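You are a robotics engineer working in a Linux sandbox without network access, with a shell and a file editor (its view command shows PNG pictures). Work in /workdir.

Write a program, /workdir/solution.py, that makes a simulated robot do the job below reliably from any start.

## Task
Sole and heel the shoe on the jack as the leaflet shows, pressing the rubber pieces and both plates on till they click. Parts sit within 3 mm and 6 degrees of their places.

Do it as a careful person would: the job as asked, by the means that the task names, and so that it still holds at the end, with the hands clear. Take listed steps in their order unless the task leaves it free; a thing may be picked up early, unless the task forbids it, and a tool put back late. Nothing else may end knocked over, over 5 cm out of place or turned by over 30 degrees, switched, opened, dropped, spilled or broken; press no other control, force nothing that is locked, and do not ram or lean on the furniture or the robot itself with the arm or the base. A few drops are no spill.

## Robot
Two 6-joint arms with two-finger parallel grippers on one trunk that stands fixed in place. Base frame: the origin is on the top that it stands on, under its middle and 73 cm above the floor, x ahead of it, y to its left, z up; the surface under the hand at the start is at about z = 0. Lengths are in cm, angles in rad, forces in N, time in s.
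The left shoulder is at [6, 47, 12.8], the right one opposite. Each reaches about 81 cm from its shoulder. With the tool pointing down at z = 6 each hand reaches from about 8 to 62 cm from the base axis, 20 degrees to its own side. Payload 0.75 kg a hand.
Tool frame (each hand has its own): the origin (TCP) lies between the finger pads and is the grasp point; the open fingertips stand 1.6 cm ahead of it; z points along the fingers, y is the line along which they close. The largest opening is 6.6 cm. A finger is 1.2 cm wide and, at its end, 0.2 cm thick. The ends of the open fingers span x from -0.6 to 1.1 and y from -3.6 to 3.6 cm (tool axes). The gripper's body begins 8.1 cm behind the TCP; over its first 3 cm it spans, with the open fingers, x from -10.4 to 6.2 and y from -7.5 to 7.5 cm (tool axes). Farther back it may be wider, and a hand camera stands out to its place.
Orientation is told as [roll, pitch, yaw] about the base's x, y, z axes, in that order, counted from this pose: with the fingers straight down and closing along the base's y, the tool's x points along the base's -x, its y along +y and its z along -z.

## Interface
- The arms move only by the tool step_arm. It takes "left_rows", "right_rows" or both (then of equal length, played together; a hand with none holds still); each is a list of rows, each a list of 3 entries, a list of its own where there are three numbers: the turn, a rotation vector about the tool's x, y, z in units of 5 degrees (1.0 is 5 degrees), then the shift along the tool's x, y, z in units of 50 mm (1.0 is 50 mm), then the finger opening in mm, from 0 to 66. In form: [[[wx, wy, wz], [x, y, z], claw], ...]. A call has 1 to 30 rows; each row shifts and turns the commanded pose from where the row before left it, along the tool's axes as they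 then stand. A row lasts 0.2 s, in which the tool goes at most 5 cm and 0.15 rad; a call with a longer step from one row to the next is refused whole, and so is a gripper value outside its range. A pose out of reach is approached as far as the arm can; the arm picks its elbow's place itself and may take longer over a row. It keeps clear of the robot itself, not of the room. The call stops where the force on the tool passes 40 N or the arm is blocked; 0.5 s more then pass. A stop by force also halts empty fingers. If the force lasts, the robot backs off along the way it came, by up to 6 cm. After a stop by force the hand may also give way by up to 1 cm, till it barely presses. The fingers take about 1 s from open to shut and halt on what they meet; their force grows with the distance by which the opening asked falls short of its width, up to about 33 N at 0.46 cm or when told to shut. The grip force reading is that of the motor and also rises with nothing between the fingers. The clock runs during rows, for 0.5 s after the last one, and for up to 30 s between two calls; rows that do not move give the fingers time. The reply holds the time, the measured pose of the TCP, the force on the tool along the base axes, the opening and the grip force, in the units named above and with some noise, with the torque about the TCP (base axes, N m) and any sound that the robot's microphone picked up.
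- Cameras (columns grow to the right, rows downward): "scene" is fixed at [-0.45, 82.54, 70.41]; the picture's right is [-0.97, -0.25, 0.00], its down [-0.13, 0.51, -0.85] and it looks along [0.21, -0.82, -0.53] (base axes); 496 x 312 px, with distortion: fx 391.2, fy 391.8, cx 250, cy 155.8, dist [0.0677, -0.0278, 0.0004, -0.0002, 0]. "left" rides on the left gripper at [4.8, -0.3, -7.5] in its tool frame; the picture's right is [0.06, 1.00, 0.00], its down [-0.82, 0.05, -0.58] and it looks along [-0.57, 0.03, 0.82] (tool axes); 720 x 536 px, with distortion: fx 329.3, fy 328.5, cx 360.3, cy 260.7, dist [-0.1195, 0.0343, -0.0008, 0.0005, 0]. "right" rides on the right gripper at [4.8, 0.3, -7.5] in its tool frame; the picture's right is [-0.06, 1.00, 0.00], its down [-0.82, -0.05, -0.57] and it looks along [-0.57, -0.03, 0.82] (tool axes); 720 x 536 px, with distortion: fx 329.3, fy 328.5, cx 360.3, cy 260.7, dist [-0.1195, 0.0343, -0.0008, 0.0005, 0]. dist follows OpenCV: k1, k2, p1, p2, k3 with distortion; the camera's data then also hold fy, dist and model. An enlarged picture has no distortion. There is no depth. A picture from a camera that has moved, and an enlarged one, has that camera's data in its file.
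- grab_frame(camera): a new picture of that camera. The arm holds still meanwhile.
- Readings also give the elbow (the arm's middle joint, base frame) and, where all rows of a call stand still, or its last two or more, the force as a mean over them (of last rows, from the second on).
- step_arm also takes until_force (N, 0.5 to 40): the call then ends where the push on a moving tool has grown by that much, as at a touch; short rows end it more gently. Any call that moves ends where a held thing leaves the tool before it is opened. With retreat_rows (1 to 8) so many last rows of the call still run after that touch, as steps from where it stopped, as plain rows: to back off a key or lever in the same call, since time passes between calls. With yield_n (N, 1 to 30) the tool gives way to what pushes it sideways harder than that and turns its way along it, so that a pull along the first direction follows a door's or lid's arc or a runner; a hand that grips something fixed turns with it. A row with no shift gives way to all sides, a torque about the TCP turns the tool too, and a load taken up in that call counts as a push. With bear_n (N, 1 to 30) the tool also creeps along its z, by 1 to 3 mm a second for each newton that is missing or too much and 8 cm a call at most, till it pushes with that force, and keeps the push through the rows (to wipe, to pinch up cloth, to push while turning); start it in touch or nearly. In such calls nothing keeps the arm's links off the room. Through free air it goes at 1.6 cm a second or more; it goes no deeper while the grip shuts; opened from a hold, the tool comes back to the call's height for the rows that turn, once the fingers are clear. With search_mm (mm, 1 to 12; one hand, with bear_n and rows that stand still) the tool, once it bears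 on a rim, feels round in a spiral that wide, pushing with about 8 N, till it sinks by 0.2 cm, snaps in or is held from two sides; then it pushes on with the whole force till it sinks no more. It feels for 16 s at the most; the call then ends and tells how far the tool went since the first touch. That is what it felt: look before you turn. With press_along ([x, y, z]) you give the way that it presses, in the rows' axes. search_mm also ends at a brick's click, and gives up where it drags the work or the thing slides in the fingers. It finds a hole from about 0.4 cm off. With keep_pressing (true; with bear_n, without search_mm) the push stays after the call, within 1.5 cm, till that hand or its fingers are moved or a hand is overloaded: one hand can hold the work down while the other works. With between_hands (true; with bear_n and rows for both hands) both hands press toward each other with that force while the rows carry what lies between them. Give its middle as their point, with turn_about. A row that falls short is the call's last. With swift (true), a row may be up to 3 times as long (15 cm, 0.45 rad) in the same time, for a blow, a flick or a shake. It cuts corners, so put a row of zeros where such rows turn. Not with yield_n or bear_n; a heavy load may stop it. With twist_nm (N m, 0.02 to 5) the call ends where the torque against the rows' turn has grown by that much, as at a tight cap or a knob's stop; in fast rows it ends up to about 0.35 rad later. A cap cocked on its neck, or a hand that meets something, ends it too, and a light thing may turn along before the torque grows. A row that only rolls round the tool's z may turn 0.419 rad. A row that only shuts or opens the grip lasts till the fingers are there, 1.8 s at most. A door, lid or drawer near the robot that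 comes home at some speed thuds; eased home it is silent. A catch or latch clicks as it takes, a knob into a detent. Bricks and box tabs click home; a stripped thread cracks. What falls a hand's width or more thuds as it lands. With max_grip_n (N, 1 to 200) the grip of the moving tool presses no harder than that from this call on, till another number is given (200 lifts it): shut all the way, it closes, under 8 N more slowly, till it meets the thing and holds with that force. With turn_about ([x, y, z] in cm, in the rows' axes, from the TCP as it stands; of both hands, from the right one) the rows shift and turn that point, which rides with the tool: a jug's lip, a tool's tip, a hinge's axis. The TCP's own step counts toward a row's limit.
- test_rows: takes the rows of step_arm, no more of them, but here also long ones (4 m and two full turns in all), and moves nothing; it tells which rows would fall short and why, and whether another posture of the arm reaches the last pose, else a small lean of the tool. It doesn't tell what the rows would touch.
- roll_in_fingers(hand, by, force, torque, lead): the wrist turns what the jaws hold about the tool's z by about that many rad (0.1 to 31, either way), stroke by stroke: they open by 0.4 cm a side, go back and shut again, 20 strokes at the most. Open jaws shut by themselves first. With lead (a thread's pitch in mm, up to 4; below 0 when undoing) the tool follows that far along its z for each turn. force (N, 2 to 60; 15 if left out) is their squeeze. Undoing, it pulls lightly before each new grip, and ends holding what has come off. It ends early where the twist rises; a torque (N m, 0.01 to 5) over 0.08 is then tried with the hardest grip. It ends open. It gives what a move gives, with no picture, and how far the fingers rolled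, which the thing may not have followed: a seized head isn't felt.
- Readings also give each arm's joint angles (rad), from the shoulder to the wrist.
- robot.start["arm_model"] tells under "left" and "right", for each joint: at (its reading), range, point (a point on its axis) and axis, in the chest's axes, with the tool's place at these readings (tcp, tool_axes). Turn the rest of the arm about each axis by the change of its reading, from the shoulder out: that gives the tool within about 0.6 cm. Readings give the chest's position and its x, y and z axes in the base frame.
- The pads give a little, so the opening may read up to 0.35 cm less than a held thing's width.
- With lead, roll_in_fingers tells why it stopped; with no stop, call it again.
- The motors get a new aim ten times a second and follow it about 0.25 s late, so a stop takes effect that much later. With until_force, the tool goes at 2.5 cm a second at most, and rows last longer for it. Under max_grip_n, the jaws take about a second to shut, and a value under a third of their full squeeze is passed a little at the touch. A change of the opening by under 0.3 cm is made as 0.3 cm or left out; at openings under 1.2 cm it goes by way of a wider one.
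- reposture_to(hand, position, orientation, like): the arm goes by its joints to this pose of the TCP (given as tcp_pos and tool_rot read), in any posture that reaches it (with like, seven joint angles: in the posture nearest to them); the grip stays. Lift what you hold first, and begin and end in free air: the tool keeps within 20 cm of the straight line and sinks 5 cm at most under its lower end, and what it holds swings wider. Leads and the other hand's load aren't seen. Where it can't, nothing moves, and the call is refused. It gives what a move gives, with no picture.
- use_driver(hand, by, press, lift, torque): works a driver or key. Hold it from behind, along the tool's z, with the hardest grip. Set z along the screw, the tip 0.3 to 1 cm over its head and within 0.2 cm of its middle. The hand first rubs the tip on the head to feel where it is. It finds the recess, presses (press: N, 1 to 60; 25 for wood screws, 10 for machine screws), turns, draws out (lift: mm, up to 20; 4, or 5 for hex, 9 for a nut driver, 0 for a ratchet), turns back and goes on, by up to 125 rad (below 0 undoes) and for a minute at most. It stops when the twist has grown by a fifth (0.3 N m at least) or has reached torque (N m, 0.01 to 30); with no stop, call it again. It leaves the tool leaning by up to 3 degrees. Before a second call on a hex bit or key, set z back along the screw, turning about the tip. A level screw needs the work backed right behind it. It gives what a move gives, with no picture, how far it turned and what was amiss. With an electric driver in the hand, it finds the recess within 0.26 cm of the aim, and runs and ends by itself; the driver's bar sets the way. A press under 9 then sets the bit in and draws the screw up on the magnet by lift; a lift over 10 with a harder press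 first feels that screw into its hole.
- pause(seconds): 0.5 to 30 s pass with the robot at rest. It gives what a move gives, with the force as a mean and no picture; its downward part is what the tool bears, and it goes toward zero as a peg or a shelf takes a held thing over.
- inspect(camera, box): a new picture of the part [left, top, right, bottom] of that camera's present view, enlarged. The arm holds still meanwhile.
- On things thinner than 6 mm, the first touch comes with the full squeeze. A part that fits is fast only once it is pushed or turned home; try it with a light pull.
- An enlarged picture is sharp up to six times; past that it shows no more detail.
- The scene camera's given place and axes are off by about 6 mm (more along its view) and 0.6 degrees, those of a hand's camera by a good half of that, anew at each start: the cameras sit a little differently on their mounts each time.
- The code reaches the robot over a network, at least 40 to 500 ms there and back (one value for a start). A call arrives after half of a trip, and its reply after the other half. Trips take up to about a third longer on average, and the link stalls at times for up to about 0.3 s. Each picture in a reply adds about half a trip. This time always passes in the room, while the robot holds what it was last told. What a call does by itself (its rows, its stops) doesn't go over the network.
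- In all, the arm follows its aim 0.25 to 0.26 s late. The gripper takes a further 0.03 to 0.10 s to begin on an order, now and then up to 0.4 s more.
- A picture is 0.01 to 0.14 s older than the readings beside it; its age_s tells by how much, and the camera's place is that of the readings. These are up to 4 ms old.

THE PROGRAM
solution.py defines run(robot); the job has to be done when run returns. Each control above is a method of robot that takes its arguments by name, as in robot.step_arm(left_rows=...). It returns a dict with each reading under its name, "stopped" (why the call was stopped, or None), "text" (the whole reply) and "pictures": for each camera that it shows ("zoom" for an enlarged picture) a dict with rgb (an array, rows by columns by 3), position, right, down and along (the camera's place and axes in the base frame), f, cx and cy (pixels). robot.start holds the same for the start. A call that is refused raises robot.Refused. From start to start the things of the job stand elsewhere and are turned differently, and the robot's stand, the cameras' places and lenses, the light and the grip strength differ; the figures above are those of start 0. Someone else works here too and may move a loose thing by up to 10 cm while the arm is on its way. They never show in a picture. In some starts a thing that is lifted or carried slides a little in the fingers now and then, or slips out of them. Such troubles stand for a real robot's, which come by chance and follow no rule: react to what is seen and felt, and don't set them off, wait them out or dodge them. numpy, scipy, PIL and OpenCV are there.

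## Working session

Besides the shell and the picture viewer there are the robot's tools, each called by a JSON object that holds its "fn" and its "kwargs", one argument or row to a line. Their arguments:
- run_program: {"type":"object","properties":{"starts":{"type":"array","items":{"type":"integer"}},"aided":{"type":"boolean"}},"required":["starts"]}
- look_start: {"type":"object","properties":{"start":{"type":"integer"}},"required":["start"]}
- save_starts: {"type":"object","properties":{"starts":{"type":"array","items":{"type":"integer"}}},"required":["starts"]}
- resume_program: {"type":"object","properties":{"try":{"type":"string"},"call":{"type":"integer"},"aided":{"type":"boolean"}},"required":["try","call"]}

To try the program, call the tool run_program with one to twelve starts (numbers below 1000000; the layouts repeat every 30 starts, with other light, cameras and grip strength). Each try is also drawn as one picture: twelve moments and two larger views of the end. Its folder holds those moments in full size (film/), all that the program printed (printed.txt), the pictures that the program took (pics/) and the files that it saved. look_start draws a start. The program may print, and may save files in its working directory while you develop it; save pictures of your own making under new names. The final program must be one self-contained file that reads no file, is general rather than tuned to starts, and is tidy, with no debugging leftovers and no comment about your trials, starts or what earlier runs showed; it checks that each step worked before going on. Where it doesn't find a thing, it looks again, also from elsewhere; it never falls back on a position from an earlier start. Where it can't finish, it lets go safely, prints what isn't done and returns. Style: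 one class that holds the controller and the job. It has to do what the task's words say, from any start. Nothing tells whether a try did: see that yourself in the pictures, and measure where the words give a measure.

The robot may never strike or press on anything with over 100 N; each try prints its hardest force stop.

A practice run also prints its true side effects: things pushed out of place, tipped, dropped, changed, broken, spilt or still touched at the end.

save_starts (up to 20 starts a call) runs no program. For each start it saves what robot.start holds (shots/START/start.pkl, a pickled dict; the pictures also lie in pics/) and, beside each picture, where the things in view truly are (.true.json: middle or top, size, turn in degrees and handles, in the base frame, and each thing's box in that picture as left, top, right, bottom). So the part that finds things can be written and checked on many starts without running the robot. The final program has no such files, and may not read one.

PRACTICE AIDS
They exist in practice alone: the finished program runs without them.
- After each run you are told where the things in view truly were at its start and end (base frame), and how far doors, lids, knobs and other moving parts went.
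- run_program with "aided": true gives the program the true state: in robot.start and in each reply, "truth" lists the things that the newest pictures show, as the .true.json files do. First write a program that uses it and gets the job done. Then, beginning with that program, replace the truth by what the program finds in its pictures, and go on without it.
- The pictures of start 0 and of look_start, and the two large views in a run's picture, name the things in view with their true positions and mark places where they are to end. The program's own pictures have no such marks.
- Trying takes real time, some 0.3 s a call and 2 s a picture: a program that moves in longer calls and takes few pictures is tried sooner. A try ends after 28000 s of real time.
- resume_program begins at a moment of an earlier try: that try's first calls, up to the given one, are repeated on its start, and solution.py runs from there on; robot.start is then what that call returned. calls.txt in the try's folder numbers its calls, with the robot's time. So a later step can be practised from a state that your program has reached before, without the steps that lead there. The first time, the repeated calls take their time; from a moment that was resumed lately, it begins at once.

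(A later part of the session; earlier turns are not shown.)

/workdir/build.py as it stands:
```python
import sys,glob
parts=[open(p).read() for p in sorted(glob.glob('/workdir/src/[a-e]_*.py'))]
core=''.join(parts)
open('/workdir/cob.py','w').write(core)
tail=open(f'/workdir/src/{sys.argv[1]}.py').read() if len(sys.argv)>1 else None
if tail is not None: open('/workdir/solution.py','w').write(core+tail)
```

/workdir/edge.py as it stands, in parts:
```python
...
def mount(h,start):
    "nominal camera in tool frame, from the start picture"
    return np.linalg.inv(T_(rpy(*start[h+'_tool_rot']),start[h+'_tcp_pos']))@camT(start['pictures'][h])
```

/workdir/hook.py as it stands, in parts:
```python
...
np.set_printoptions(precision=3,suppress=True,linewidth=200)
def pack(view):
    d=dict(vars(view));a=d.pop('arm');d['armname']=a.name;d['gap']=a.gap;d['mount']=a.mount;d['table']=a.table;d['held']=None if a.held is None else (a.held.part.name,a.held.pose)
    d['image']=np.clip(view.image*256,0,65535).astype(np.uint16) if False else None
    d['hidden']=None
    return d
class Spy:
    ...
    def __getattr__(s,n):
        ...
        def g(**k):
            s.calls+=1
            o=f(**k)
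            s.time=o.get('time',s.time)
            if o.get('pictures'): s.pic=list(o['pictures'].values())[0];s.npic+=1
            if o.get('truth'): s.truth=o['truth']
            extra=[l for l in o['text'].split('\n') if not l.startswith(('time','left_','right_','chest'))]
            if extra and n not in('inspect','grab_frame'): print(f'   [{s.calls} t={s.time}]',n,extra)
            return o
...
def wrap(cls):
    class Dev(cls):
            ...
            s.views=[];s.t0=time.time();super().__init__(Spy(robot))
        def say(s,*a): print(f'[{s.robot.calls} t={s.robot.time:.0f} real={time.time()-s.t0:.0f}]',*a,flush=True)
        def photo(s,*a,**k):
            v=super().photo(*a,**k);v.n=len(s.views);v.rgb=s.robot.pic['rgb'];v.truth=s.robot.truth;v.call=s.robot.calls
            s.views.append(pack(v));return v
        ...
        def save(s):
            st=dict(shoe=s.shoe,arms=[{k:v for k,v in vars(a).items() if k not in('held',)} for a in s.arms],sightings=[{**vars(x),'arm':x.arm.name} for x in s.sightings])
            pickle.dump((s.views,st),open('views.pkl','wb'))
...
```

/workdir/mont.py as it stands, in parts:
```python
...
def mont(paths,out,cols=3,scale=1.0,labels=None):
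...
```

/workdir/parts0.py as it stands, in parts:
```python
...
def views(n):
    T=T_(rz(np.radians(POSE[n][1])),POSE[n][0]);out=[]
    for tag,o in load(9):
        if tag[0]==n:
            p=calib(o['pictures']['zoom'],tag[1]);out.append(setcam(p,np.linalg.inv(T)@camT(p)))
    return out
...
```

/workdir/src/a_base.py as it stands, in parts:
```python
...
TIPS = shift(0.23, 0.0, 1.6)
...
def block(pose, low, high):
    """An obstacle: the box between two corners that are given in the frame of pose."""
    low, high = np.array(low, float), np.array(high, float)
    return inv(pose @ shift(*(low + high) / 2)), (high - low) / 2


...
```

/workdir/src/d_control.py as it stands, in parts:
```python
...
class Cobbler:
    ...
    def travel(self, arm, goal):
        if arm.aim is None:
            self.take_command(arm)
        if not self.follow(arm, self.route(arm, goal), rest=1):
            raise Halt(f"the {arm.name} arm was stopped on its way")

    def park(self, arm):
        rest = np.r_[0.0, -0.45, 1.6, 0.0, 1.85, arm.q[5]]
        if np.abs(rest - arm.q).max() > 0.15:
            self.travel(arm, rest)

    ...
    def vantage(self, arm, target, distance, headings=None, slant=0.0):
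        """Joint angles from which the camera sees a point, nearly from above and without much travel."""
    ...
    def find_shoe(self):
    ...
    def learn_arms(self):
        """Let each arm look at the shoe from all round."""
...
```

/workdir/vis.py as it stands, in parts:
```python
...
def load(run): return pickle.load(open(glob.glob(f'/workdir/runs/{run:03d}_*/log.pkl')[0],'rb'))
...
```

{"fn": "run_program", "kwargs": {
  "starts": [0,4],
  "aided": true
}}

```text
start 0: the program ran to its end; ended at 77 s after 38 calls; force stops 0; side effects: none; picture: runs/013_start0/film.png
truly, at the start (base frame, cm): steel shank middle [40.0, 4.9, 0.3], turned -137.0 degrees; cork filler middle [28.2, 26.1, 2.0], turned -73.0 degrees; leather outsole middle [12.9, 15.5, 1.2], turned 155.0 degrees; brown heel lift middle [25.0, -25.0, 2.1], turned -101.0 degrees; tan heel lift middle [34.2, -26.8, 2.1], turned -101.0 degrees; brown heel lift middle [32.4, -35.8, 2.1], turned -101.0 degrees; tan heel lift middle [23.2, -34.0, 2.1], turned -101.0 degrees; rubber heel piece middle [21.4, -43.0, 2.1], turned -101.0 degrees; brass heel plate middle [31.1, -42.3, 1.8], turned -101.0 degrees; steel toe plate middle [30.1, -47.9, 2.0], turned -101.0 degrees; rubber grip pad middle [30.9, 17.3, 1.8], turned -73.0 degrees; lasted shoe middle [27.5, -6.0, 10.3], turned -90.0 degrees; heel parts board middle [27.7, -35.1, 0.9], turned -101.0 degrees; leaflet middle [57.0, -24.6, 13.3], turned -93.0 degrees; sole parts board middle [22.0, 25.8, 1.8], turned -73.0 degrees
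truly, at the end (base frame, cm): steel shank middle [40.0, 4.9, 0.3], turned -137.0 degrees; cork filler middle [28.2, 26.1, 2.0], turned -73.0 degrees; leather outsole middle [12.9, 15.5, 1.2], turned 155.0 degrees; brown heel lift middle [25.0, -25.0, 2.1], turned -101.0 degrees; tan heel lift middle [34.2, -26.8, 2.1], turned -101.0 degrees; brown heel lift middle [32.4, -35.8, 2.1], turned -101.0 degrees; tan heel lift middle [23.2, -34.0, 2.1], turned -101.0 degrees; rubber heel piece middle [21.4, -43.0, 2.1], turned -101.0 degrees; brass heel plate middle [31.1, -42.3, 1.8], turned -101.0 degrees; steel toe plate middle [30.1, -47.9, 2.0], turned -101.0 degrees; rubber grip pad middle [30.9, 17.3, 1.8], turned -73.0 degrees; heel parts board middle [27.7, -35.1, 0.9], turned -101.0 degrees; lasted shoe middle [27.5, -6.0, 10.3], turned -90.0 degrees; sole parts board middle [22.0, 25.8, 1.8], turned -73.0 degrees; leaflet middle [57.0, -24.6, 13.3], turned -93.0 degrees
oe seen 5 left sup 0.88 seen 1.00 miss [ 0.531 -1.373 -0.259] [ 0.466 -0.67  -3.779] shoe [27.765 -5.787 13.342]
   [19 t=40.8] step_arm ["left joints allow a turn about the tool's z of: [4.363, -1.745]"]
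[20 t=41 real=48] shoe seen 6 left sup 0.93 seen 0.77 miss [0.289 0.193 0.211] [-0.631 -0.145 -0.227] shoe [27.447 -5.646 13.355]
   [21 t=44.2] step_arm ["left joints allow a turn about the tool's z of: [5.411, -0.524]"]
[22 t=44 real=53] shoe seen 7 left sup 0.92 seen 1.00 miss [-0.103  0.05   0.015] [-0.037 -0.267  0.013] shoe [27.538 -5.684 13.345]
   [23 t=51.9] step_arm ["left joints allow a turn about the tool's z of: [1.571, -4.538]"]
   [24 t=53.2] step_arm ["left joints allow a turn about the tool's z of: [1.222, -4.712]"]
[25 t=53 real=62] shoe seen 8 left sup 0.94 seen 0.96 miss [-0.025 -0.038 -0.033] [ 0.099 -0.293  0.056] shoe [27.534 -5.69  13.346]
[25 t=53 real=62] left [-0.429 -0.866  0.89  -0.046  0.179  1.974  0.037  0.    -0.037] [ 0.091 -0.039  0.017 -0.002  0.013 -0.003] [ 0.044 -0.012 -0.174]
[25 t=53 real=62] right [-1.461 -0.488  0.244  4.115  0.447 -0.287 -0.195  0.079 -0.011] [-0.006  0.082 -0.019  0.002 -0.013  0.005] [-0.395  0.066  0.242]
   [26 t=58.1] step_arm ["left joints allow a turn about the tool's z of: [1.222, -4.712]"]
[27 t=58 real=68] survey (18, 18) 9 295.7 [16.551 18.488 24.993] [-2.421 -7.765  6.212  1.542 -4.326 -2.506]
   [28 t=60.7] step_arm ["left joints allow a turn about the tool's z of: [0.698, -5.411]"]
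[29 t=61 real=72] survey (40, 16) 10 295.7 [38.488 16.345 24.777] [ 0.777 -5.193 14.057 -1.46  -8.537  0.69 ]
   [30 t=66.6] step_arm ["left joints allow a turn about the tool's z of: [3.142, -2.967]"]
[31 t=67 real=78] survey (42, 42) 11 295.7 [43.532 41.592 24.798] [-0.308  2.913  3.074 -1.463 -4.012 -5.299]
   [32 t=69.0] step_arm ["left joints allow a turn about the tool's z of: [2.967, -2.967]"]
[33 t=69 real=82] survey (22, 46) 12 295.7 [23.504 45.409 25.113] [ 8.834  2.13  -7.153 -0.643  3.434  8.836]
   [34 t=70.8] step_arm ["left joints allow a turn about the tool's z of: [2.967, -2.967]"]
   [35 t=74.0] step_arm ["right joints allow a turn about the tool's z of: [5.061, -0.873]"]
[36 t=74 real=88] survey (25, -20) 13 295.7 [ 24.496 -20.294  25.214] [-4.653  0.197  2.165  1.354 -8.002 -4.121]
   [37 t=76.8] step_arm ["right joints allow a turn about the tool's z of: [5.76, -0.175]"]
[38 t=77 real=92] survey (25, -42) 14 295.7 [ 24.232 -42.362  25.491] [-0.135 -2.206 -5.166  1.36   7.144  2.918]

start 4: the program ran to its end; ended at 90 s after 39 calls; force stops 0; side effects: none; picture: runs/013_start4/film.png
truly, at the start (base frame, cm): steel shank middle [30.0, 51.3, 1.1], turned -55.0 degrees; cork filler middle [38.4, 45.6, 2.0], turned -69.0 degrees; leather outsole middle [24.9, 31.9, 1.2], turned -179.0 degrees; brown heel lift middle [19.7, -14.3, 2.1], turned -113.0 degrees; tan heel lift middle [28.3, -18.0, 2.1], turned -113.0 degrees; brown heel lift middle [24.7, -26.5, 2.1], turned -113.0 degrees; tan heel lift middle [16.1, -22.8, 2.1], turned -113.0 degrees; rubber heel piece middle [12.4, -31.2, 2.1], turned -113.0 degrees; brass heel plate middle [22.1, -32.5, 1.8], turned -113.0 degrees; steel toe plate middle [20.0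, -37.8, 2.0], turned -113.0 degrees; rubber grip pad middle [41.8, 37.0, 1.8], turned -69.0 degrees; lasted shoe middle [22.5, 9.0, 10.3], turned -90.0 degrees; sole parts board middle [32.3, 44.8, 1.8], turned -69.0 degrees; heel parts board middle [20.3, -24.8, 0.9], turned -113.0 degrees; leaflet middle [49.3, -14.8, 13.3], turned -99.0 degrees
truly, at the end (base frame, cm): steel shank middle [30.0, 51.3, 1.1], turned -55.0 degrees; cork filler middle [38.4, 45.6, 2.0], turned -69.0 degrees; leather outsole middle [24.9, 31.9, 1.2], turned -179.0 degrees; brown heel lift middle [19.7, -14.3, 2.1], turned -113.0 degrees; tan heel lift middle [28.3, -18.0, 2.1], turned -113.0 degrees; brown heel lift middle [24.7, -26.5, 2.1], turned -113.0 degrees; tan heel lift middle [16.1, -22.8, 2.1], turned -113.0 degrees; rubber heel piece middle [12.4, -31.2, 2.1], turned -113.0 degrees; brass heel plate middle [22.1, -32.5, 1.8], turned -113.0 degrees; steel toe plate middle [20.0, -37.8, 2.0], turned -113.0 degrees; rubber grip pad middle [41.8, 37.0, 1.8], turned -69.0 degrees; heel parts board middle [20.3, -24.8, 0.9], turned -113.0 degrees; sole parts board middle [32.3, 44.8, 1.8], turned -69.0 degrees; leaflet middle [49.3, -14.8, 13.3], turned -99.0 degrees; lasted shoe middle [22.5, 9.0, 10.3], turned -90.0 degrees
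5 left sup 0.95 seen 1.00 miss [2.959 0.082 0.018] [ 0.568 -4.545  5.337] shoe [20.972  9.003 13.341]
   [20 t=48.7] step_arm ["left joints allow a turn about the tool's z of: [4.014, -1.92]"]
[21 t=49 real=54] shoe seen 6 left sup 0.96 seen 0.87 miss [-0.273 -0.097  0.06 ] [ 0.942 -0.026  0.131] shoe [21.557  8.834 13.347]
   [22 t=53.1] step_arm ["left joints allow a turn about the tool's z of: [5.585, -0.349]"]
[23 t=53 real=59] shoe seen 7 left sup 0.94 seen 1.00 miss [-0.136  0.188 -0.037] [ 0.16   0.491 -0.032] shoe [21.818  8.77  13.346]
   [24 t=61.5] step_arm ["left joints allow a turn about the tool's z of: [1.92, -4.014]"]
   [25 t=64.2] step_arm ["left joints allow a turn about the tool's z of: [1.047, -4.887]"]
[26 t=64 real=70] shoe seen 8 left sup 0.95 seen 0.91 miss [0.003 0.017 0.057] [-0.424 -0.05   0.08 ] shoe [21.813  8.802 13.323]
[26 t=64 real=70] left [-0.05  -0.068  0.016  2.87   1.001 -5.531  0.207  0.11   0.112] [ 0.041  0.005  0.012 -0.001  0.007  0.001] [-0.208 -0.263 -0.187]
[26 t=64 real=70] right [-0.606 -0.345  0.619  0.835  1.975 -1.932 -0.1    0.134 -0.037] [ 0.113 -0.028  0.011  0.001 -0.007  0.011] [ 0.029  0.156 -0.374]
   [27 t=68.6] step_arm ["left joints allow a turn about the tool's z of: [1.745, -4.363]"]
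[28 t=69 real=75] survey (18, 18) 9 295.7 [10.904 18.024 24.164] [ 2.872 -3.029 -3.774  2.655 -0.422  2.805]
   [29 t=72.0] step_arm ["left joints allow a turn about the tool's z of: [0.698, -5.236]"]
[30 t=72 real=80] survey (40, 16) 10 295.7 [38.834 16.103 25.498] [  2.562  -0.989 -13.494  -3.361  14.323  -1.91 ]
   [31 t=75.0] step_arm ["left joints allow a turn about the tool's z of: [0.175, -5.934]"]
[32 t=75 real=84] survey (42, 42) 11 295.7 [41.088 42.17  25.048] [-3.711  1.308 -1.014  0.815 -3.07  -2.781]
   [33 t=80.9] step_arm ["left joints allow a turn about the tool's z of: [3.142, -2.793]"]
[34 t=81 real=91] survey (22, 46) 12 295.7 [23.244 46.072 24.935] [-2.974  5.112 -1.346 -0.398 -3.768 -4.128]
   [35 t=82.9] step_arm ["left joints allow a turn about the tool's z of: [3.142, -2.793]"]
   [36 t=86.3] step_arm ["right joints allow a turn about the tool's z of: [4.887, -1.047]"]
[37 t=86 real=97] survey (25, -20) 13 295.7 [ 23.79  -19.837  24.656] [-8.297  7.328 -7.557  2.811 -8.805 -9.155]
   [38 t=89.2] step_arm ["right joints allow a turn about the tool's z of: [5.76, -0.175]"]
[39 t=89 real=101] survey (25, -42) 14 295.7 [ 23.512 -42.227  24.577] [-14.792   0.198   2.233   5.328  -2.398 -16.401]
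```

```bash
cd /workdir; grep -v "joints allow" runs/013_start4/printed.txt | cut -c1-220; ls runs/013_start4 runs/013_start4/pics; cat mont.py; cat plot.py | head -30
```

```text
[7 t=12 real=12] shoe seen 0 right sup 0.93 seen 1.00 miss [-2.458 10.511  0.991] [  2.46    1.317 -91.444] shoe [22.117  9.077 13.335]
[10 t=22 real=21] shoe seen 1 right sup 0.95 seen 1.00 miss [-0.497 -0.19  -0.393] [-0.536  0.185  0.015] shoe [21.366  8.678 13.35 ]
[12 t=26 real=27] shoe seen 2 right sup 0.95 seen 0.86 miss [0.152 0.103 0.044] [-0.239  0.027 -0.068] shoe [21.368  8.872 13.335]
[14 t=31 real=33] shoe seen 3 right sup 0.93 seen 1.00 miss [-0.019  0.113  0.088] [-0.129 -0.389 -0.131] shoe [21.207  8.992 13.323]
[16 t=34 real=39] shoe seen 4 right sup 0.95 seen 0.98 miss [-0.019 -0.017 -0.012] [ 0.158  0.035 -0.085] shoe [21.198  8.992 13.322]
[19 t=44 real=48] shoe seen 5 left sup 0.95 seen 1.00 miss [2.959 0.082 0.018] [ 0.568 -4.545  5.337] shoe [20.972  9.003 13.341]
[21 t=49 real=54] shoe seen 6 left sup 0.96 seen 0.87 miss [-0.273 -0.097  0.06 ] [ 0.942 -0.026  0.131] shoe [21.557  8.834 13.347]
[23 t=53 real=59] shoe seen 7 left sup 0.94 seen 1.00 miss [-0.136  0.188 -0.037] [ 0.16   0.491 -0.032] shoe [21.818  8.77  13.346]
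[26 t=64 real=70] shoe seen 8 left sup 0.95 seen 0.91 miss [0.003 0.017 0.057] [-0.424 -0.05   0.08 ] shoe [21.813  8.802 13.323]
[26 t=64 real=70] left [-0.05  -0.068  0.016  2.87   1.001 -5.531  0.207  0.11   0.112] [ 0.041  0.005  0.012 -0.001  0.007  0.001] [-0.208 -0.263 -0.187]
[26 t=64 real=70] right [-0.606 -0.345  0.619  0.835  1.975 -1.932 -0.1    0.134 -0.037] [ 0.113 -0.028  0.011  0.001 -0.007  0.011] [ 0.029  0.156 -0.374]
[28 t=69 real=75] survey (18, 18) 9 295.7 [10.904 18.024 24.164] [ 2.872 -3.029 -3.774  2.655 -0.422  2.805]
[30 t=72 real=80] survey (40, 16) 10 295.7 [38.834 16.103 25.498] [  2.562  -0.989 -13.494  -3.361  14.323  -1.91 ]
[32 t=75 real=84] survey (42, 42) 11 295.7 [41.088 42.17  25.048] [-3.711  1.308 -1.014  0.815 -3.07  -2.781]
[34 t=81 real=91] survey (22, 46) 12 295.7 [23.244 46.072 24.935] [-2.974  5.112 -1.346 -0.398 -3.768 -4.128]
[37 t=86 real=97] survey (25, -20) 13 295.7 [ 23.79  -19.837  24.656] [-8.297  7.328 -7.557  2.811 -8.805 -9.155]
[39 t=89 real=101] survey (25, -42) 14 295.7 [ 23.512 -42.227  24.577] [-14.792   0.198   2.233   5.328  -2.398 -16.401]
runs/013_start4:
calls.txt
film
film.png
pics
printed.txt
solution.py
views.pkl

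runs/013_start4/pics:
000_left.json
000_left.png
000_right.json
000_right.png
000_scene.json
000_scene.png
009_zoom.json
009_zoom.png
013_zoom.json
013_zoom.png
016_zoom.json
016_zoom.png
019_zoom.json
019_zoom.png
021_zoom.json
021_zoom.png
025_zoom.json
025_zoom.png
028_zoom.json
028_zoom.png
030_zoom.json
030_zoom.png
034_zoom.json
034_zoom.png
037_zoom.json
037_zoom.png
039_zoom.json
039_zoom.png
042_zoom.json
042_zoom.png
045_zoom.json
045_zoom.png
049_zoom.json
049_zoom.png
051_zoom.json
051_zoom.png
import sys,cv2,numpy as np
def mont(paths,out,cols=3,scale=1.0,labels=None):
    ims=[cv2.imread(p) if isinstance(p,str) else p for p in paths]
    ims=[cv2.resize(i,None,fx=scale,fy=scale,interpolation=cv2.INTER_AREA if scale<1 else cv2.INTER_CUBIC) for i in ims]
    h=max(i.shape[0] for i in ims); w=max(i.shape[1] for i in ims)
    rows=(len(ims)+cols-1)//cols
    M=np.zeros((rows*h,cols*w,3),np.uint8)
    for k,i in enumerate(ims):
        r,c=divmod(k,cols); M[r*h:r*h+i.shape[0],c*w:c*w+i.shape[1]]=i
        if labels: cv2.putText(M,str(labels[k]),(c*w+3,r*h+16),0,0.55,(0,0,255),2)
    cv2.imwrite(out,M)
import cv2,numpy as np
def plot(series,title='',w=320,h=320):
    im=np.full((h,w,3),255,np.uint8);X=np.concatenate([s[0] for s in series]);Y=np.concatenate([s[1] for s in series])
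    x0,x1,y0,y1=X.min(),X.max()+1e-9,Y.min(),Y.max()+1e-9
    f=lambda x,y:(int(30+(x-x0)/(x1-x0)*(w-40)),int(h-20-(y-y0)/(y1-y0)*(h-40)))
    def ticks(a,b):
        st=10**np.floor(np.log10((b-a)/3));st*=5 if (b-a)/st>20 else 2 if (b-a)/st>10 else 1
        return np.arange(np.ceil(a/st)*st,b,st)
    for t in ticks(x0,x1): cv2.line(im,f(t,y0),f(t,y1),(225,225,225));cv2.putText(im,'%g'%round(t,4),(f(t,y0)[0]-8,h-5),0,.35,(0,0,0))
    for t in ticks(y0,y1): cv2.line(im,f(x0,t),f(x1,t),(225,225,225));cv2.putText(im,'%g'%round(t,4),(0,f(x0,t)[1]+3),0,.35,(0,0,0))
    for (x,y,*o),c in zip(series,[(200,0,0),(0,0,230),(0,150,0),(150,0,150),(0,150,200),(0,0,0)]*3):
        P=[f(a,b) for a,b in zip(x,y)]
        if not o: cv2.polylines(im,[np.array(P)],False,c,1,cv2.LINE_AA)
        for p in P: cv2.circle(im,p,2 if not o else 1,c,-1)
    cv2.putText(im,title,(40,14),0,.5,(0,0,0));return im
```

```bash
cd /workdir; python - <<'E'
import pickle,cv2,numpy as np
from mont import mont
V,st=pickle.load(open('runs/013_start4/views.pkl','rb'))
print(V[0].keys())
mont([v['rgb'][:,:,::-1].copy() for v in V[9:15]],'v/a.png',3,0.7)
E
```

```text
dict_keys(['q', 'read', 'tool', 'pose', 'f', 'centre', 'faint', 'image', 'hidden', 'n', 'rgb', 'truth', 'call', 'armname', 'gap', 'mount', 'table', 'held'])
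```

View /workdir/v/a.png

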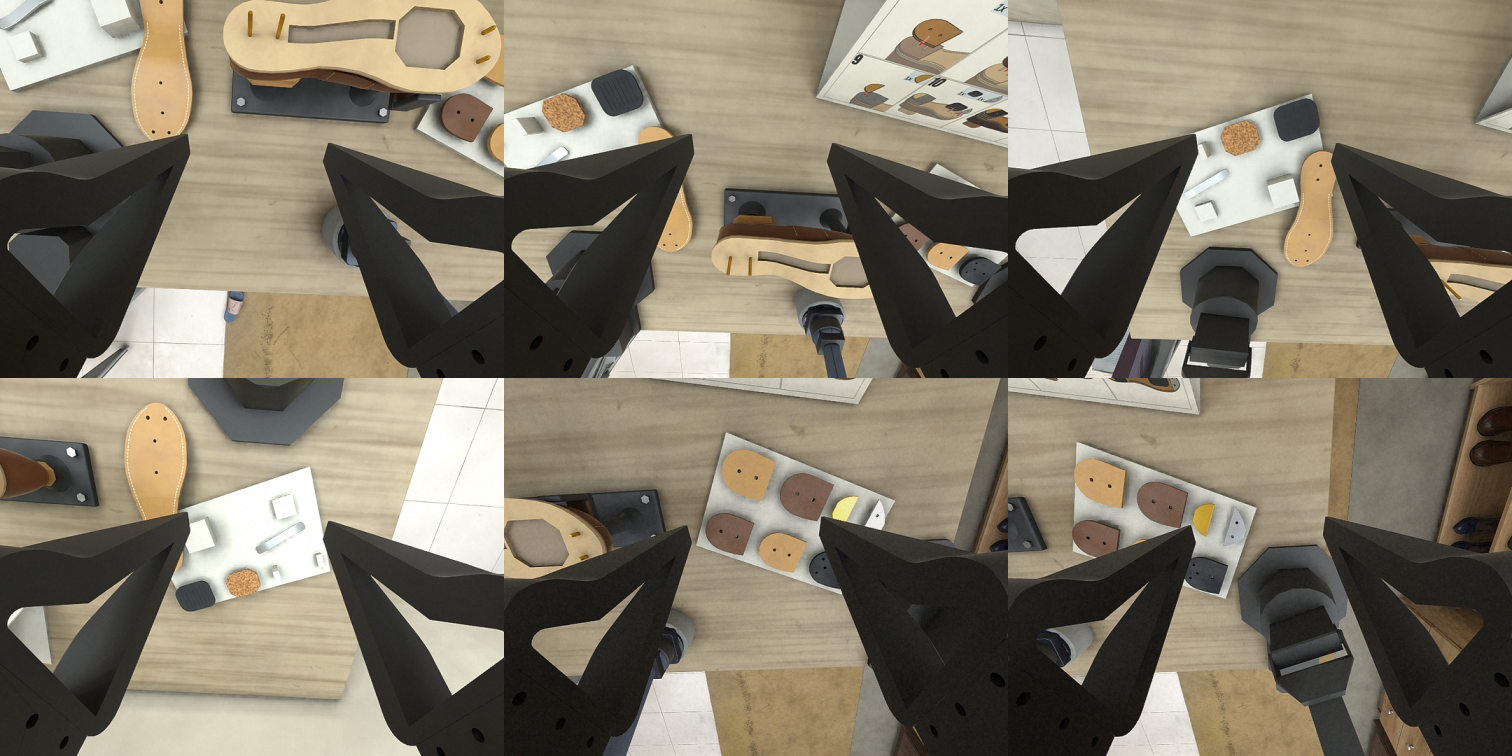

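```bash
cd /workdir; ls shots/3 shots/3/pics; python - <<'E'
import json
t=json.load(open('shots/3/pics/000_left.true.json'))
print(json.dumps(t)[:1500])
E
cat lay2.py | head -30
```

```text
shots/3:
pics
start.pkl

shots/3/pics:
000_left.json
000_left.png
000_left.true.json
000_right.json
000_right.png
000_right.true.json
000_scene.json
000_scene.png
000_scene.true.json
{"time_s": 0.0, "things": [{"name": "steel shank", "centre": [41.3, 35.5, 0.7], "size": [8.8, 1.4, 2.1], "yaw": 162.0, "tilt": 8, "foot_top_z": [-0.9, 2.3]}, {"name": "cork filler", "centre": [36.5, 36.8, 2.8], "size": [5.8, 4.8, 0.4], "yaw": 90.0, "tilt": 141, "foot_top_z": [0.8, 4.7], "box": [500, 174, 550, 211]}, {"name": "leather outsole", "centre": [17.2, 27.4, 2.2], "size": [25.0, 9.0, 2.3], "yaw": 35.0, "tilt": 7, "foot_top_z": [-0.3, 4.8], "box": [449, -24, 563, 131]}, {"name": "brown heel lift", "centre": [19.0, -17.2, 2.1], "size": [7.1, 6.2, 0.5], "yaw": -91.0, "tilt": 0, "foot_top_z": [1.8, 2.3], "box": [2, -21, 93, 30]}, {"name": "tan heel lift", "centre": [28.4, -17.4, 2.1], "size": [7.1, 6.2, 0.5], "yaw": -91.0, "tilt": 0, "foot_top_z": [1.8, 2.3], "box": [39, 63, 91, 127]}, {"name": "brown heel lift", "centre": [28.1, -26.6, 2.1], "size": [7.1, 6.2, 0.5], "yaw": -91.0, "tilt": 0, "foot_top_z": [1.8, 2.3], "box": [-12, 55, 38, 119]}, {"name": "tan heel lift", "centre": [18.7, -26.4, 2.1], "size": [7.1, 6.2, 0.5], "yaw": -91.0, "tilt": 0, "foot_top_z": [1.8, 2.3], "box": [-18, -20, -11, 7]}, {"name": "rubber heel piece", "centre": [18.5, -35.6, 2.1], "size": [7.1, 6.2, 0.6], "yaw": -91.0, "tilt": 0, "foot_top_z": [1.8, 2.4]}, {"name": "brass heel plate", "centre": [27.9, -33.2, 1.8], "size": [2.7, 5.5, 0.8], "yaw": -91.0, "tilt": 0, "foot_top_z": [1.4, 2.2]}, {"name": "steel toe plate", "centre":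 [27.9, -38.9, 2.0], "size": [2.7, 6.8, 0.4], "yaw": -91.0, "tilt":
import json,pickle,numpy as np
import sys
for s in map(int,sys.argv[1:]):
    names={}
    for c in ['right','left','scene']:
        for t in json.load(open(f'shots/{s}/pics/000_{c}.true.json'))['things']:
            names[(t['name'],tuple(t['centre']))]=t
    L=list(names.values())
    B={t['name']:t for t in L}
    print('==',s,'shoe',B.get('lasted shoe',{}).get('centre'),[(B[k]['centre'],B[k]['yaw']) for k in('heel parts board','sole parts board') if k in B])
    out=[]
    for t in sorted(L,key=lambda t:t['name']):
        n=t['name']
        if n in('lasted shoe','heel parts board','sole parts board','leaflet'):continue
        b=B.get('sole parts board' if n in('cork filler','rubber grip pad','leather outsole','steel shank') else 'heel parts board')
        if b is None: out.append(f"{n}:{t['centre']}");continue
        a=np.radians(b['yaw']);d=np.array(t['centre'][:2])-b['centre'][:2];l=(d[0]*np.cos(a)+d[1]*np.sin(a),-d[0]*np.sin(a)+d[1]*np.cos(a))
        out.append(f"{n.split()[0][:3]}{n.split()[1][:3]}({l[0]:.1f},{l[1]:.1f},{t['centre'][2]};{(t['yaw']-b['yaw']+180)%360-180:.0f},{t['tilt']:.0f})")
    print('   ',' '.join(out))
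```

```bash
cd /workdir; python - <<'E'
s=open('hook.py').read()
s=s.replace("if not l.startswith(('time','left_','right_','chest'))]","if not l.startswith(('time','left_','right_','chest')) and 'joints allow' not in l]")
s=s.replace("print(f'   [{s.calls} t={s.time}]',n,extra)","log(f'   [{s.calls} t={s.time}]',n,extra)")
s=s.replace("def say(s,*a): print(f'[{s.robot.calls} t={s.robot.time:.0f} real={time.time()-s.t0:.0f}]',*a,flush=True)","def say(s,*a): log(f'[{s.robot.calls} t={s.robot.time:.0f} real={time.time()-s.t0:.0f}]',*a)")
s=s.replace("def pack(view):","def log(*a):\n    with open('log.txt','a') as f: print(*a,file=f)\ndef pack(view):")
open('hook.py','w').write(s)
E
cat > src/x_collect.py <<'E'


import sys; sys.path.insert(0,'/workdir')
import hook
def run(robot):
    c=hook.wrap(Cobbler)(robot)
    c.furniture['leaflet']=[block(np.eye(4),(45,-60,0),(75,12,27))]
    c.furniture['low']=[block(np.eye(4),(0,-60,0),(75,70,5))]
    T={}
    def upd():
        for t in c.robot.truth: T[(t['name'],round(t['centre'][0]/3),round(t['centre'][1]/3))]=t
    try:
        upd();c.find_shoe(); upd();c.learn_arms();upd()
        for a in c.arms: c.say(a.name,np.degrees(a.errors[:9]),a.errors[9:],(a.mount[:3,3]-(inv(TIPS)@a.given)[:3,3]))
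        for arm,TT in ((c.left,[(18,18),(40,16),(42,42),(22,46)]),(c.right,[(25,-20),(25,-42)])):
            c.park(c.left if arm is c.right else c.right)
            for t in TT:
                q=c.vantage(arm,np.array([*t,1.]),34,(0,np.pi))
                if q is None: c.say('no vantage',t);continue
                c.travel(arm,q);v=c.photo(arm);c.views[-1]['tag']='survey';upd()
            names=['steel shank','cork filler','leather outsole','rubber grip pad'] if arm is c.left else ['brown heel lift','rubber heel piece','brass heel plate','steel toe plate']
            for n in names:
                t=[t for t in T.values() if t['name']==n]
                if not t: c.say('not in truth',n);continue
                t=t[0];p=np.array(t['centre']);r=t['size'][0]/2+2
                for k in range(2):
                    h=np.radians(t['yaw'])+k*np.pi/2
                    q=c.vantage(arm,p,22 if r>8 else 17,(h,h+np.pi),0.45*k)
                    if q is None: c.say('no vantage',n);continue
                    c.travel(arm,q);v=c.photo(arm,p+r*np.array([(1,0,0),(-1,0,0),(0,1,0),(0,-1,0)]));c.views[-1]['tag']=n;c.views[-1]['true']=t
    finally: c.save()
E
python build.py x_collect
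```

```text
(no output)
```

{"fn": "run_program", "kwargs": {
  "starts": [3,5,8,11,16,20,12,18],
  "aided": true
}}

```text
start 3: the program ran to its end; ended at 94 s after 47 calls; force stops 0; side effects: none; picture: runs/014_start3/film.png
truly, at the start (base frame, cm): steel shank middle [41.3, 35.5, 0.7], turned 162.0 degrees; cork filler middle [36.5, 36.8, 2.8], turned 90.0 degrees; leather outsole middle [17.2, 27.4, 2.2], turned 35.0 degrees; brown heel lift middle [19.0, -17.2, 2.1], turned -91.0 degrees; tan heel lift middle [28.4, -17.4, 2.1], turned -91.0 degrees; brown heel lift middle [28.1, -26.6, 2.1], turned -91.0 degrees; tan heel lift middle [18.7, -26.4, 2.1], turned -91.0 degrees; rubber heel piece middle [18.5, -35.6, 2.1], turned -91.0 degrees; brass heel plate middle [27.9, -33.2, 1.8], turned -91.0 degrees; steel toe plate middle [27.9, -38.9, 2.0], turned -91.0 degrees; rubber grip pad middle [37.0, 23.3, 1.8], turned -90.0 degrees; lasted shoe middle [27.5, 4.0, 10.3], turned -90.0 degrees; leaflet middle [52.7, -13.8, 13.3], turned -95.0 degrees; heel parts board middle [23.4, -26.7, 0.9], turned -91.0 degrees; sole parts board middle [31.0, 34.0, 1.8], turned -90.0 degrees
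truly, at the end (base frame, cm): steel shank middle [41.3, 35.5, 0.7], turned 162.0 degrees; cork filler middle [36.5, 36.8, 2.8], turned 90.0 degrees; leather outsole middle [17.2, 27.4, 2.2], turned 35.0 degrees; brown heel lift middle [19.0, -17.2, 2.1], turned -91.0 degrees; tan heel lift middle [28.4, -17.4, 2.1], turned -91.0 degrees; brown heel lift middle [28.1, -26.6, 2.1], turned -91.0 degrees; tan heel lift middle [18.7, -26.4, 2.1], turned -91.0 degrees; rubber heel piece middle [18.5, -35.6, 2.1], turned -91.0 degrees; brass heel plate middle [27.9, -33.2, 1.8], turned -91.0 degrees; steel toe plate middle [27.9, -38.9, 2.0], turned -91.0 degrees; rubber grip pad middle [37.0, 23.3, 1.8], turned -90.0 degrees; heel parts board middle [23.4, -26.7, 0.9], turned -91.0 degrees; leaflet middle [52.7, -13.8, 13.3], turned -95.0 degrees; sole parts board middle [31.0, 34.0, 1.8], turned -90.0 degrees; lasted shoe middle [27.5, 4.0, 10.3], turned -90.0 degrees

start 5: the program ran to its end; ended at 102 s after 43 calls; force stops 0; side effects: none; picture: runs/014_start5/film.png
truly, at the start (base frame, cm): steel shank middle [28.4, 19.2, 0.7], turned -144.0 degrees; cork filler middle [41.6, 33.8, 2.0], turned -91.0 degrees; leather outsole middle [26.8, 43.7, 1.2], turned -39.0 degrees; brown heel lift middle [24.9, -20.4, 2.1], turned -101.0 degrees; tan heel lift middle [34.1, -22.3, 2.1], turned -101.0 degrees; brown heel lift middle [32.3, -31.3, 2.1], turned -101.0 degrees; tan heel lift middle [23.1, -29.4, 2.1], turned -101.0 degrees; rubber heel piece middle [21.3, -38.5, 2.1], turned -101.0 degrees; brass heel plate middle [31.0, -37.7, 1.8], turned -101.0 degrees; steel toe plate middle [30.0, -43.4, 2.0], turned -101.0 degrees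; rubber grip pad middle [41.4, 24.6, 1.8], turned -91.0 degrees; lasted shoe middle [27.5, 4.0, 10.3], turned -90.0 degrees; heel parts board middle [27.7, -30.5, 0.9], turned -101.0 degrees; sole parts board middle [35.7, 35.4, 1.8], turned -91.0 degrees; leaflet middle [61.5, -14.6, 13.3], turned -93.0 degrees
truly, at the end (base frame, cm): steel shank middle [28.4, 19.2, 0.7], turned -144.0 degrees; cork filler middle [41.6, 33.8, 2.0], turned -91.0 degrees; leather outsole middle [26.8, 43.7, 1.2], turned -39.0 degrees; brown heel lift middle [24.9, -20.4, 2.1], turned -101.0 degrees; tan heel lift middle [34.1, -22.3, 2.1], turned -101.0 degrees; brown heel lift middle [32.3, -31.3, 2.1], turned -101.0 degrees; tan heel lift middle [23.1, -29.4, 2.1], turned -101.0 degrees; rubber heel piece middle [21.3, -38.5, 2.1], turned -101.0 degrees; brass heel plate middle [31.0, -37.7, 1.8], turned -101.0 degrees; steel toe plate middle [30.0, -43.4, 2.0], turned -101.0 degrees; rubber grip pad middle [41.4, 24.6, 1.8], turned -91.0 degrees; heel parts board middle [27.7, -30.5, 0.9], turned -101.0 degrees; sole parts board middle [35.7, 35.4, 1.8], turned -91.0 degrees; leaflet middle [61.5, -14.6, 13.3], turned -93.0 degrees

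start 8: the program ran to its end; ended at 86 s after 42 calls; force stops 0; side effects: none; picture: runs/014_start8/film.png
truly, at the start (base frame, cm): steel shank middle [41.7, 6.0, 0.3], turned -146.0 degrees; cork filler middle [25.5, 23.5, 2.0], turned -98.0 degrees; leather outsole middle [30.5, 40.1, 0.9], turned -63.0 degrees; brown heel lift middle [27.2, -30.5, 2.1], turned -103.0 degrees; tan heel lift middle [36.4, -32.7, 2.1], turned -103.0 degrees; brown heel lift middle [34.2, -41.7, 2.1], turned -103.0 degrees; tan heel lift middle [25.1, -39.5, 2.1], turned -103.0 degrees; rubber heel piece middle [23.0, -48.4, 2.1], turned -103.0 degrees; brass heel plate middle [32.7, -48.1, 1.8], turned -103.0 degrees; steel toe plate middle [31.5, -53.7, 2.0], turned -103.0 degrees; rubber grip pad middle [24.2, 14.4, 1.8], turned -98.0 degrees; lasted shoe middle [27.5, -6.0, 10.3], turned -90.0 degrees; heel parts board middle [29.6, -40.8, 0.9], turned -103.0 degrees; sole parts board middle [19.8, 25.8, 1.8], turned -98.0 degrees; leaflet middle [61.9, -26.9, 13.3], turned -91.0 degrees
truly, at the end (base frame, cm): steel shank middle [41.7, 6.0, 0.3], turned -146.0 degrees; cork filler middle [25.5, 23.5, 2.0], turned -98.0 degrees; leather outsole middle [30.5, 40.1, 0.9], turned -63.0 degrees; brown heel lift middle [27.2, -30.5, 2.1], turned -103.0 degrees; tan heel lift middle [36.4, -32.7, 2.1], turned -103.0 degrees; brown heel lift middle [34.2, -41.7, 2.1], turned -103.0 degrees; tan heel lift middle [25.1, -39.5, 2.1], turned -103.0 degrees; rubber heel piece middle [23.0, -48.4, 2.1], turned -103.0 degrees; brass heel plate middle [32.7, -48.1, 1.8], turned -103.0 degrees; steel toe plate middle [31.5, -53.7, 2.0], turned -103.0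 degrees; rubber grip pad middle [24.2, 14.4, 1.8], turned -98.0 degrees; heel parts board middle [29.6, -40.8, 0.9], turned -103.0 degrees; leaflet middle [61.9, -26.9, 13.3], turned -91.0 degrees; sole parts board middle [19.8, 25.8, 1.8], turned -98.0 degrees

start 11: the program ran to its end; ended at 102 s after 44 calls; force stops 0; side effects: none; picture: runs/014_start11/film.png
truly, at the start (base frame, cm): steel shank middle [41.2, 20.1, 0.6], turned -143.0 degrees; cork filler middle [36.5, 21.8, 2.0], turned -108.0 degrees; leather outsole middle [21.7, 29.5, 1.2], turned 163.0 degrees; brown heel lift middle [19.2, -33.2, 2.1], turned -71.0 degrees; tan heel lift middle [28.1, -30.2, 2.1], turned -71.0 degrees; brown heel lift middle [31.0, -38.9, 2.1], turned -71.0 degrees; tan heel lift middle [22.1, -41.9, 2.1], turned -71.0 degrees; rubber heel piece middle [25.0, -50.6, 2.1], turned -71.0 degrees; brass heel plate middle [33.1, -45.1, 1.8], turned -71.0 degrees; steel toe plate middle [35.0, -50.5, 2.0], turned -71.0 degrees; rubber grip pad middle [33.7, 13.1, 1.8], turned -108.0 degrees; lasted shoe middle [27.5, -6.0, 10.3], turned -90.0 degrees; heel parts board middle [26.6, -40.6, 0.9], turned -71.0 degrees; leaflet middle [53.5, -31.8, 13.3], turned -87.0 degrees; sole parts board middle [31.2, 25.1, 1.8], turned -108.0 degrees
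truly, at the end (base frame, cm): steel shank middle [41.2, 20.1, 0.6], turned -143.0 degrees; cork filler middle [36.5, 21.8, 2.0], turned -108.0 degrees; leather outsole middle [21.7, 29.5, 1.2], turned 163.0 degrees; brown heel lift middle [19.2, -33.2, 2.1], turned -71.0 degrees; tan heel lift middle [28.1, -30.2, 2.1], turned -71.0 degrees; brown heel lift middle [31.0, -38.9, 2.1], turned -71.0 degrees; tan heel lift middle [22.1, -41.9, 2.1], turned -71.0 degrees; rubber heel piece middle [25.0, -50.6, 2.1], turned -71.0 degrees; brass heel plate middle [33.1, -45.1, 1.8], turned -71.0 degrees; steel toe plate middle [35.0, -50.5, 2.0], turned -71.0 degrees; rubber grip pad middle [33.7, 13.1, 1.8], turned -108.0 degrees; heel parts board middle [26.6, -40.6, 0.9], turned -71.0 degrees; leaflet middle [53.5, -31.8, 13.3], turned -87.0 degrees; sole parts board middle [31.2, 25.1, 1.8], turned -108.0 degrees

start 16: the program ran to its end; ended at 97 s after 43 calls; force stops 0; side effects: none; picture: runs/014_start16/film.png
truly, at the start (base frame, cm): steel shank middle [37.6, 55.7, 0.3], turned -22.0 degrees; cork filler middle [32.0, 37.5, 2.0], turned -90.0 degrees; leather outsole middle [36.3, 26.0, 1.5], turned 158.0 degrees; brown heel lift middle [14.2, -13.9, 2.1], turned -96.0 degrees; tan heel lift middle [23.6, -14.8, 2.1], turned -96.0 degrees; brown heel lift middle [22.6, -24.0, 2.1], turned -96.0 degrees; tan heel lift middle [13.3, -23.1, 2.1], turned -96.0 degrees; rubber heel piece middle [12.4, -32.2, 2.1], turned -96.0 degrees; brass heel plate middle [22.0, -30.5, 1.8], turned -96.0 degrees; steel toe plate middle [21.5, -36.3, 2.0], turned -96.0 degrees; lasted shoe middle [22.5, 9.0, 10.3], turned -90.0 degrees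; sole parts board middle [26.0, 39.0, 1.8], turned -90.0 degrees; heel parts board middle [17.9, -23.7, 0.9], turned -96.0 degrees
truly, at the end (base frame, cm): steel shank middle [37.6, 55.7, 0.3], turned -22.0 degrees; cork filler middle [32.0, 37.5, 2.0], turned -90.0 degrees; leather outsole middle [36.3, 26.0, 1.5], turned 158.0 degrees; brown heel lift middle [14.2, -13.9, 2.1], turned -96.0 degrees; tan heel lift middle [23.6, -14.8, 2.1], turned -96.0 degrees; brown heel lift middle [22.6, -24.0, 2.1], turned -96.0 degrees; tan heel lift middle [13.3, -23.1, 2.1], turned -96.0 degrees; rubber heel piece middle [12.4, -32.2, 2.1], turned -96.0 degrees; brass heel plate middle [22.0, -30.5, 1.8], turned -96.0 degrees; steel toe plate middle [21.5, -36.3, 2.0], turned -96.0 degrees; heel parts board middle [17.9, -23.7, 0.9], turned -96.0 degrees; sole parts board middle [26.0, 39.0, 1.8], turned -90.0 degrees; leaflet middle [53.0, -9.6, 13.3], turned -86.0 degrees; lasted shoe middle [22.5, 9.0, 10.3], turned -90.0 degrees

start 20: the program ran to its end; ended at 93 s after 47 calls; force stops 0; side effects: none; picture: runs/014_start20/film.png
truly, at the start (base frame, cm): steel shank middle [26.0, 35.6, 1.1], turned -104.0 degrees; cork filler middle [37.0, 32.5, 2.0], turned -90.0 degrees; leather outsole middle [45.2, 22.0, 1.4], turned -150.0 degrees; brown heel lift middle [19.9, -23.2, 2.1], turned -67.0 degrees; tan heel lift middle [28.5, -19.6, 2.1], turned -67.0 degrees; brown heel lift middle [32.1, -28.1, 2.1], turned -67.0 degrees; tan heel lift middle [23.4, -31.7, 2.1], turned -67.0 degrees; rubber heel piece middle [27.0, -40.2, 2.1], turned -67.0 degrees; brass heel plate middle [34.6, -34.1, 1.8], turned -67.0 degrees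; steel toe plate middle [36.9, -39.4, 2.0], turned -67.0 degrees; rubber grip pad middle [37.0, 23.2, 2.2], turned -90.0 degrees; lasted shoe middle [27.5, 4.0, 10.3], turned -90.0 degrees; heel parts board middle [27.8, -30.0, 0.9], turned -67.0 degrees; sole parts board middle [31.0, 34.0, 1.8], turned -90.0 degrees; leaflet middle [59.2, -15.4, 13.3], turned -83.0 degrees
truly, at the end (base frame, cm): steel shank middle [26.0, 35.6, 1.1], turned -104.0 degrees; cork filler middle [37.0, 32.5, 2.0], turned -90.0 degrees; leather outsole middle [45.2, 22.0, 1.4], turned -150.0 degrees; brown heel lift middle [19.9, -23.2, 2.1], turned -67.0 degrees; tan heel lift middle [28.5, -19.6, 2.1], turned -67.0 degrees; brown heel lift middle [32.1, -28.1, 2.1], turned -67.0 degrees; tan heel lift middle [23.4, -31.7, 2.1], turned -67.0 degrees; rubber heel piece middle [27.0, -40.2, 2.1], turned -67.0 degrees; brass heel plate middle [34.6, -34.1, 1.8], turned -67.0 degrees; steel toe plate middle [36.9, -39.4, 2.0], turned -67.0 degrees; rubber grip pad middle [37.0, 23.2, 2.2], turned -90.0 degrees; heel parts board middle [27.8, -30.0, 0.9], turned -67.0 degrees; leaflet middle [59.2, -15.4, 13.3], turned -83.0 degrees; sole parts board middle [31.0, 34.0, 1.8], turned -90.0 degrees; lasted shoe middle [27.5, 4.0, 10.3], turned -90.0 degrees

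start 12: the program ran to its end; ended at 99 s after 43 calls; force stops 0; side effects: none; picture: runs/014_start12/film.png
truly, at the start (base frame, cm): steel shank middle [19.3, 18.4, 0.3], turned -2.0 degrees; cork filler middle [35.7, 33.9, 2.0], turned -87.0 degrees; leather outsole middle [34.1, 50.6, 1.1], turned -2.0 degrees; brown heel lift middle [22.8, -18.2, 2.1], turned -98.0 degrees; tan heel lift middle [32.1, -19.5, 2.1], turned -98.0 degrees; brown heel lift middle [30.7, -28.6, 2.1], turned -98.0 degrees; tan heel lift middle [21.4, -27.3, 2.1], turned -98.0 degrees; rubber heel piece middle [20.1, -36.4, 2.1], turned -98.0 degrees; brass heel plate middle [29.8, -35.1, 1.8], turned -98.0 degrees; steel toe plate middle [29.0, -40.8, 2.0], turned -98.0 degrees; rubber grip pad middle [36.3, 24.7, 1.8], turned -87.0 degrees; lasted shoe middle [27.5, 4.0, 10.3], turned -90.0 degrees; heel parts board middle [26.1, -28.1, 0.9], turned -98.0 degrees; sole parts board middle [29.6, 35.0, 1.8], turned -87.0 degrees; leaflet middle [60.6, -22.6, 13.3], turned -88.0 degrees
truly, at the end (base frame, cm): steel shank middle [19.3, 18.4, 0.3], turned -2.0 degrees; cork filler middle [35.7, 33.9, 2.0], turned -87.0 degrees; leather outsole middle [34.1, 50.6, 1.1], turned -2.0 degrees; brown heel lift middle [22.8, -18.2, 2.1], turned -98.0 degrees; tan heel lift middle [32.1, -19.5, 2.1], turned -98.0 degrees; brown heel lift middle [30.7, -28.6, 2.1], turned -98.0 degrees; tan heel lift middle [21.4, -27.3, 2.1], turned -98.0 degrees; rubber heel piece middle [20.1, -36.4, 2.1], turned -98.0 degrees; brass heel plate middle [29.8, -35.1, 1.8], turned -98.0 degrees; steel toe plate middle [29.0, -40.8, 2.0], turned -98.0 degrees; rubber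 grip pad middle [36.3, 24.7, 1.8], turned -87.0 degrees; heel parts board middle [26.1, -28.1, 0.9], turned -98.0 degrees; leaflet middle [60.6, -22.6, 13.3], turned -88.0 degrees; sole parts board middle [29.6, 35.0, 1.8], turned -87.0 degrees

start 18: the program ran to its end; ended at 88 s after 42 calls; force stops 0; side effects: none; picture: runs/014_start18/film.png
truly, at the start (base frame, cm): steel shank middle [39.0, 46.1, 0.3], turned 11.0 degrees; cork filler middle [37.0, 27.5, 2.0], turned -91.0 degrees; leather outsole middle [43.1, 16.8, 1.5], turned 131.0 degrees; brown heel lift middle [26.1, -25.4, 2.1], turned -101.0 degrees; tan heel lift middle [35.4, -27.2, 2.1], turned -101.0 degrees; brown heel lift middle [33.6, -36.3, 2.1], turned -101.0 degrees; tan heel lift middle [24.4, -34.5, 2.1], turned -101.0 degrees; rubber heel piece middle [22.7, -43.5, 2.1], turned -101.0 degrees; brass heel plate middle [32.4, -42.7, 1.8], turned -101.0 degrees; steel toe plate middle [31.4, -48.4, 2.0], turned -101.0 degrees; rubber grip pad middle [37.0, 18.3, 1.8], turned -90.0 degrees; lasted shoe middle [27.5, -1.0, 10.3], turned -90.0 degrees; heel parts board middle [29.0, -35.6, 0.9], turned -101.0 degrees; sole parts board middle [31.0, 29.0, 1.8], turned -90.0 degrees; leaflet middle [62.1, -23.1, 13.3], turned -93.0 degrees
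truly, at the end (base frame, cm): steel shank middle [39.0, 46.1, 0.3], turned 11.0 degrees; cork filler middle [37.0, 27.5, 2.0], turned -91.0 degrees; leather outsole middle [43.1, 16.8, 1.5], turned 131.0 degrees; brown heel lift middle [26.1, -25.4, 2.1], turned -101.0 degrees; tan heel lift middle [35.4, -27.2, 2.1], turned -101.0 degrees; brown heel lift middle [33.6, -36.3, 2.1], turned -101.0 degrees; tan heel lift middle [24.4, -34.5, 2.1], turned -101.0 degrees; rubber heel piece middle [22.7, -43.5, 2.1], turned -101.0 degrees; brass heel plate middle [32.4, -42.7, 1.8], turned -101.0 degrees; steel toe plate middle [31.4, -48.4, 2.0], turned -101.0 degrees; rubber grip pad middle [37.0, 18.3, 1.8], turned -90.0 degrees; heel parts board middle [29.0, -35.6, 0.9], turned -101.0 degrees; sole parts board middle [31.0, 29.0, 1.8], turned -90.0 degrees; leaflet middle [62.1, -23.1, 13.3], turned -93.0 degrees
```

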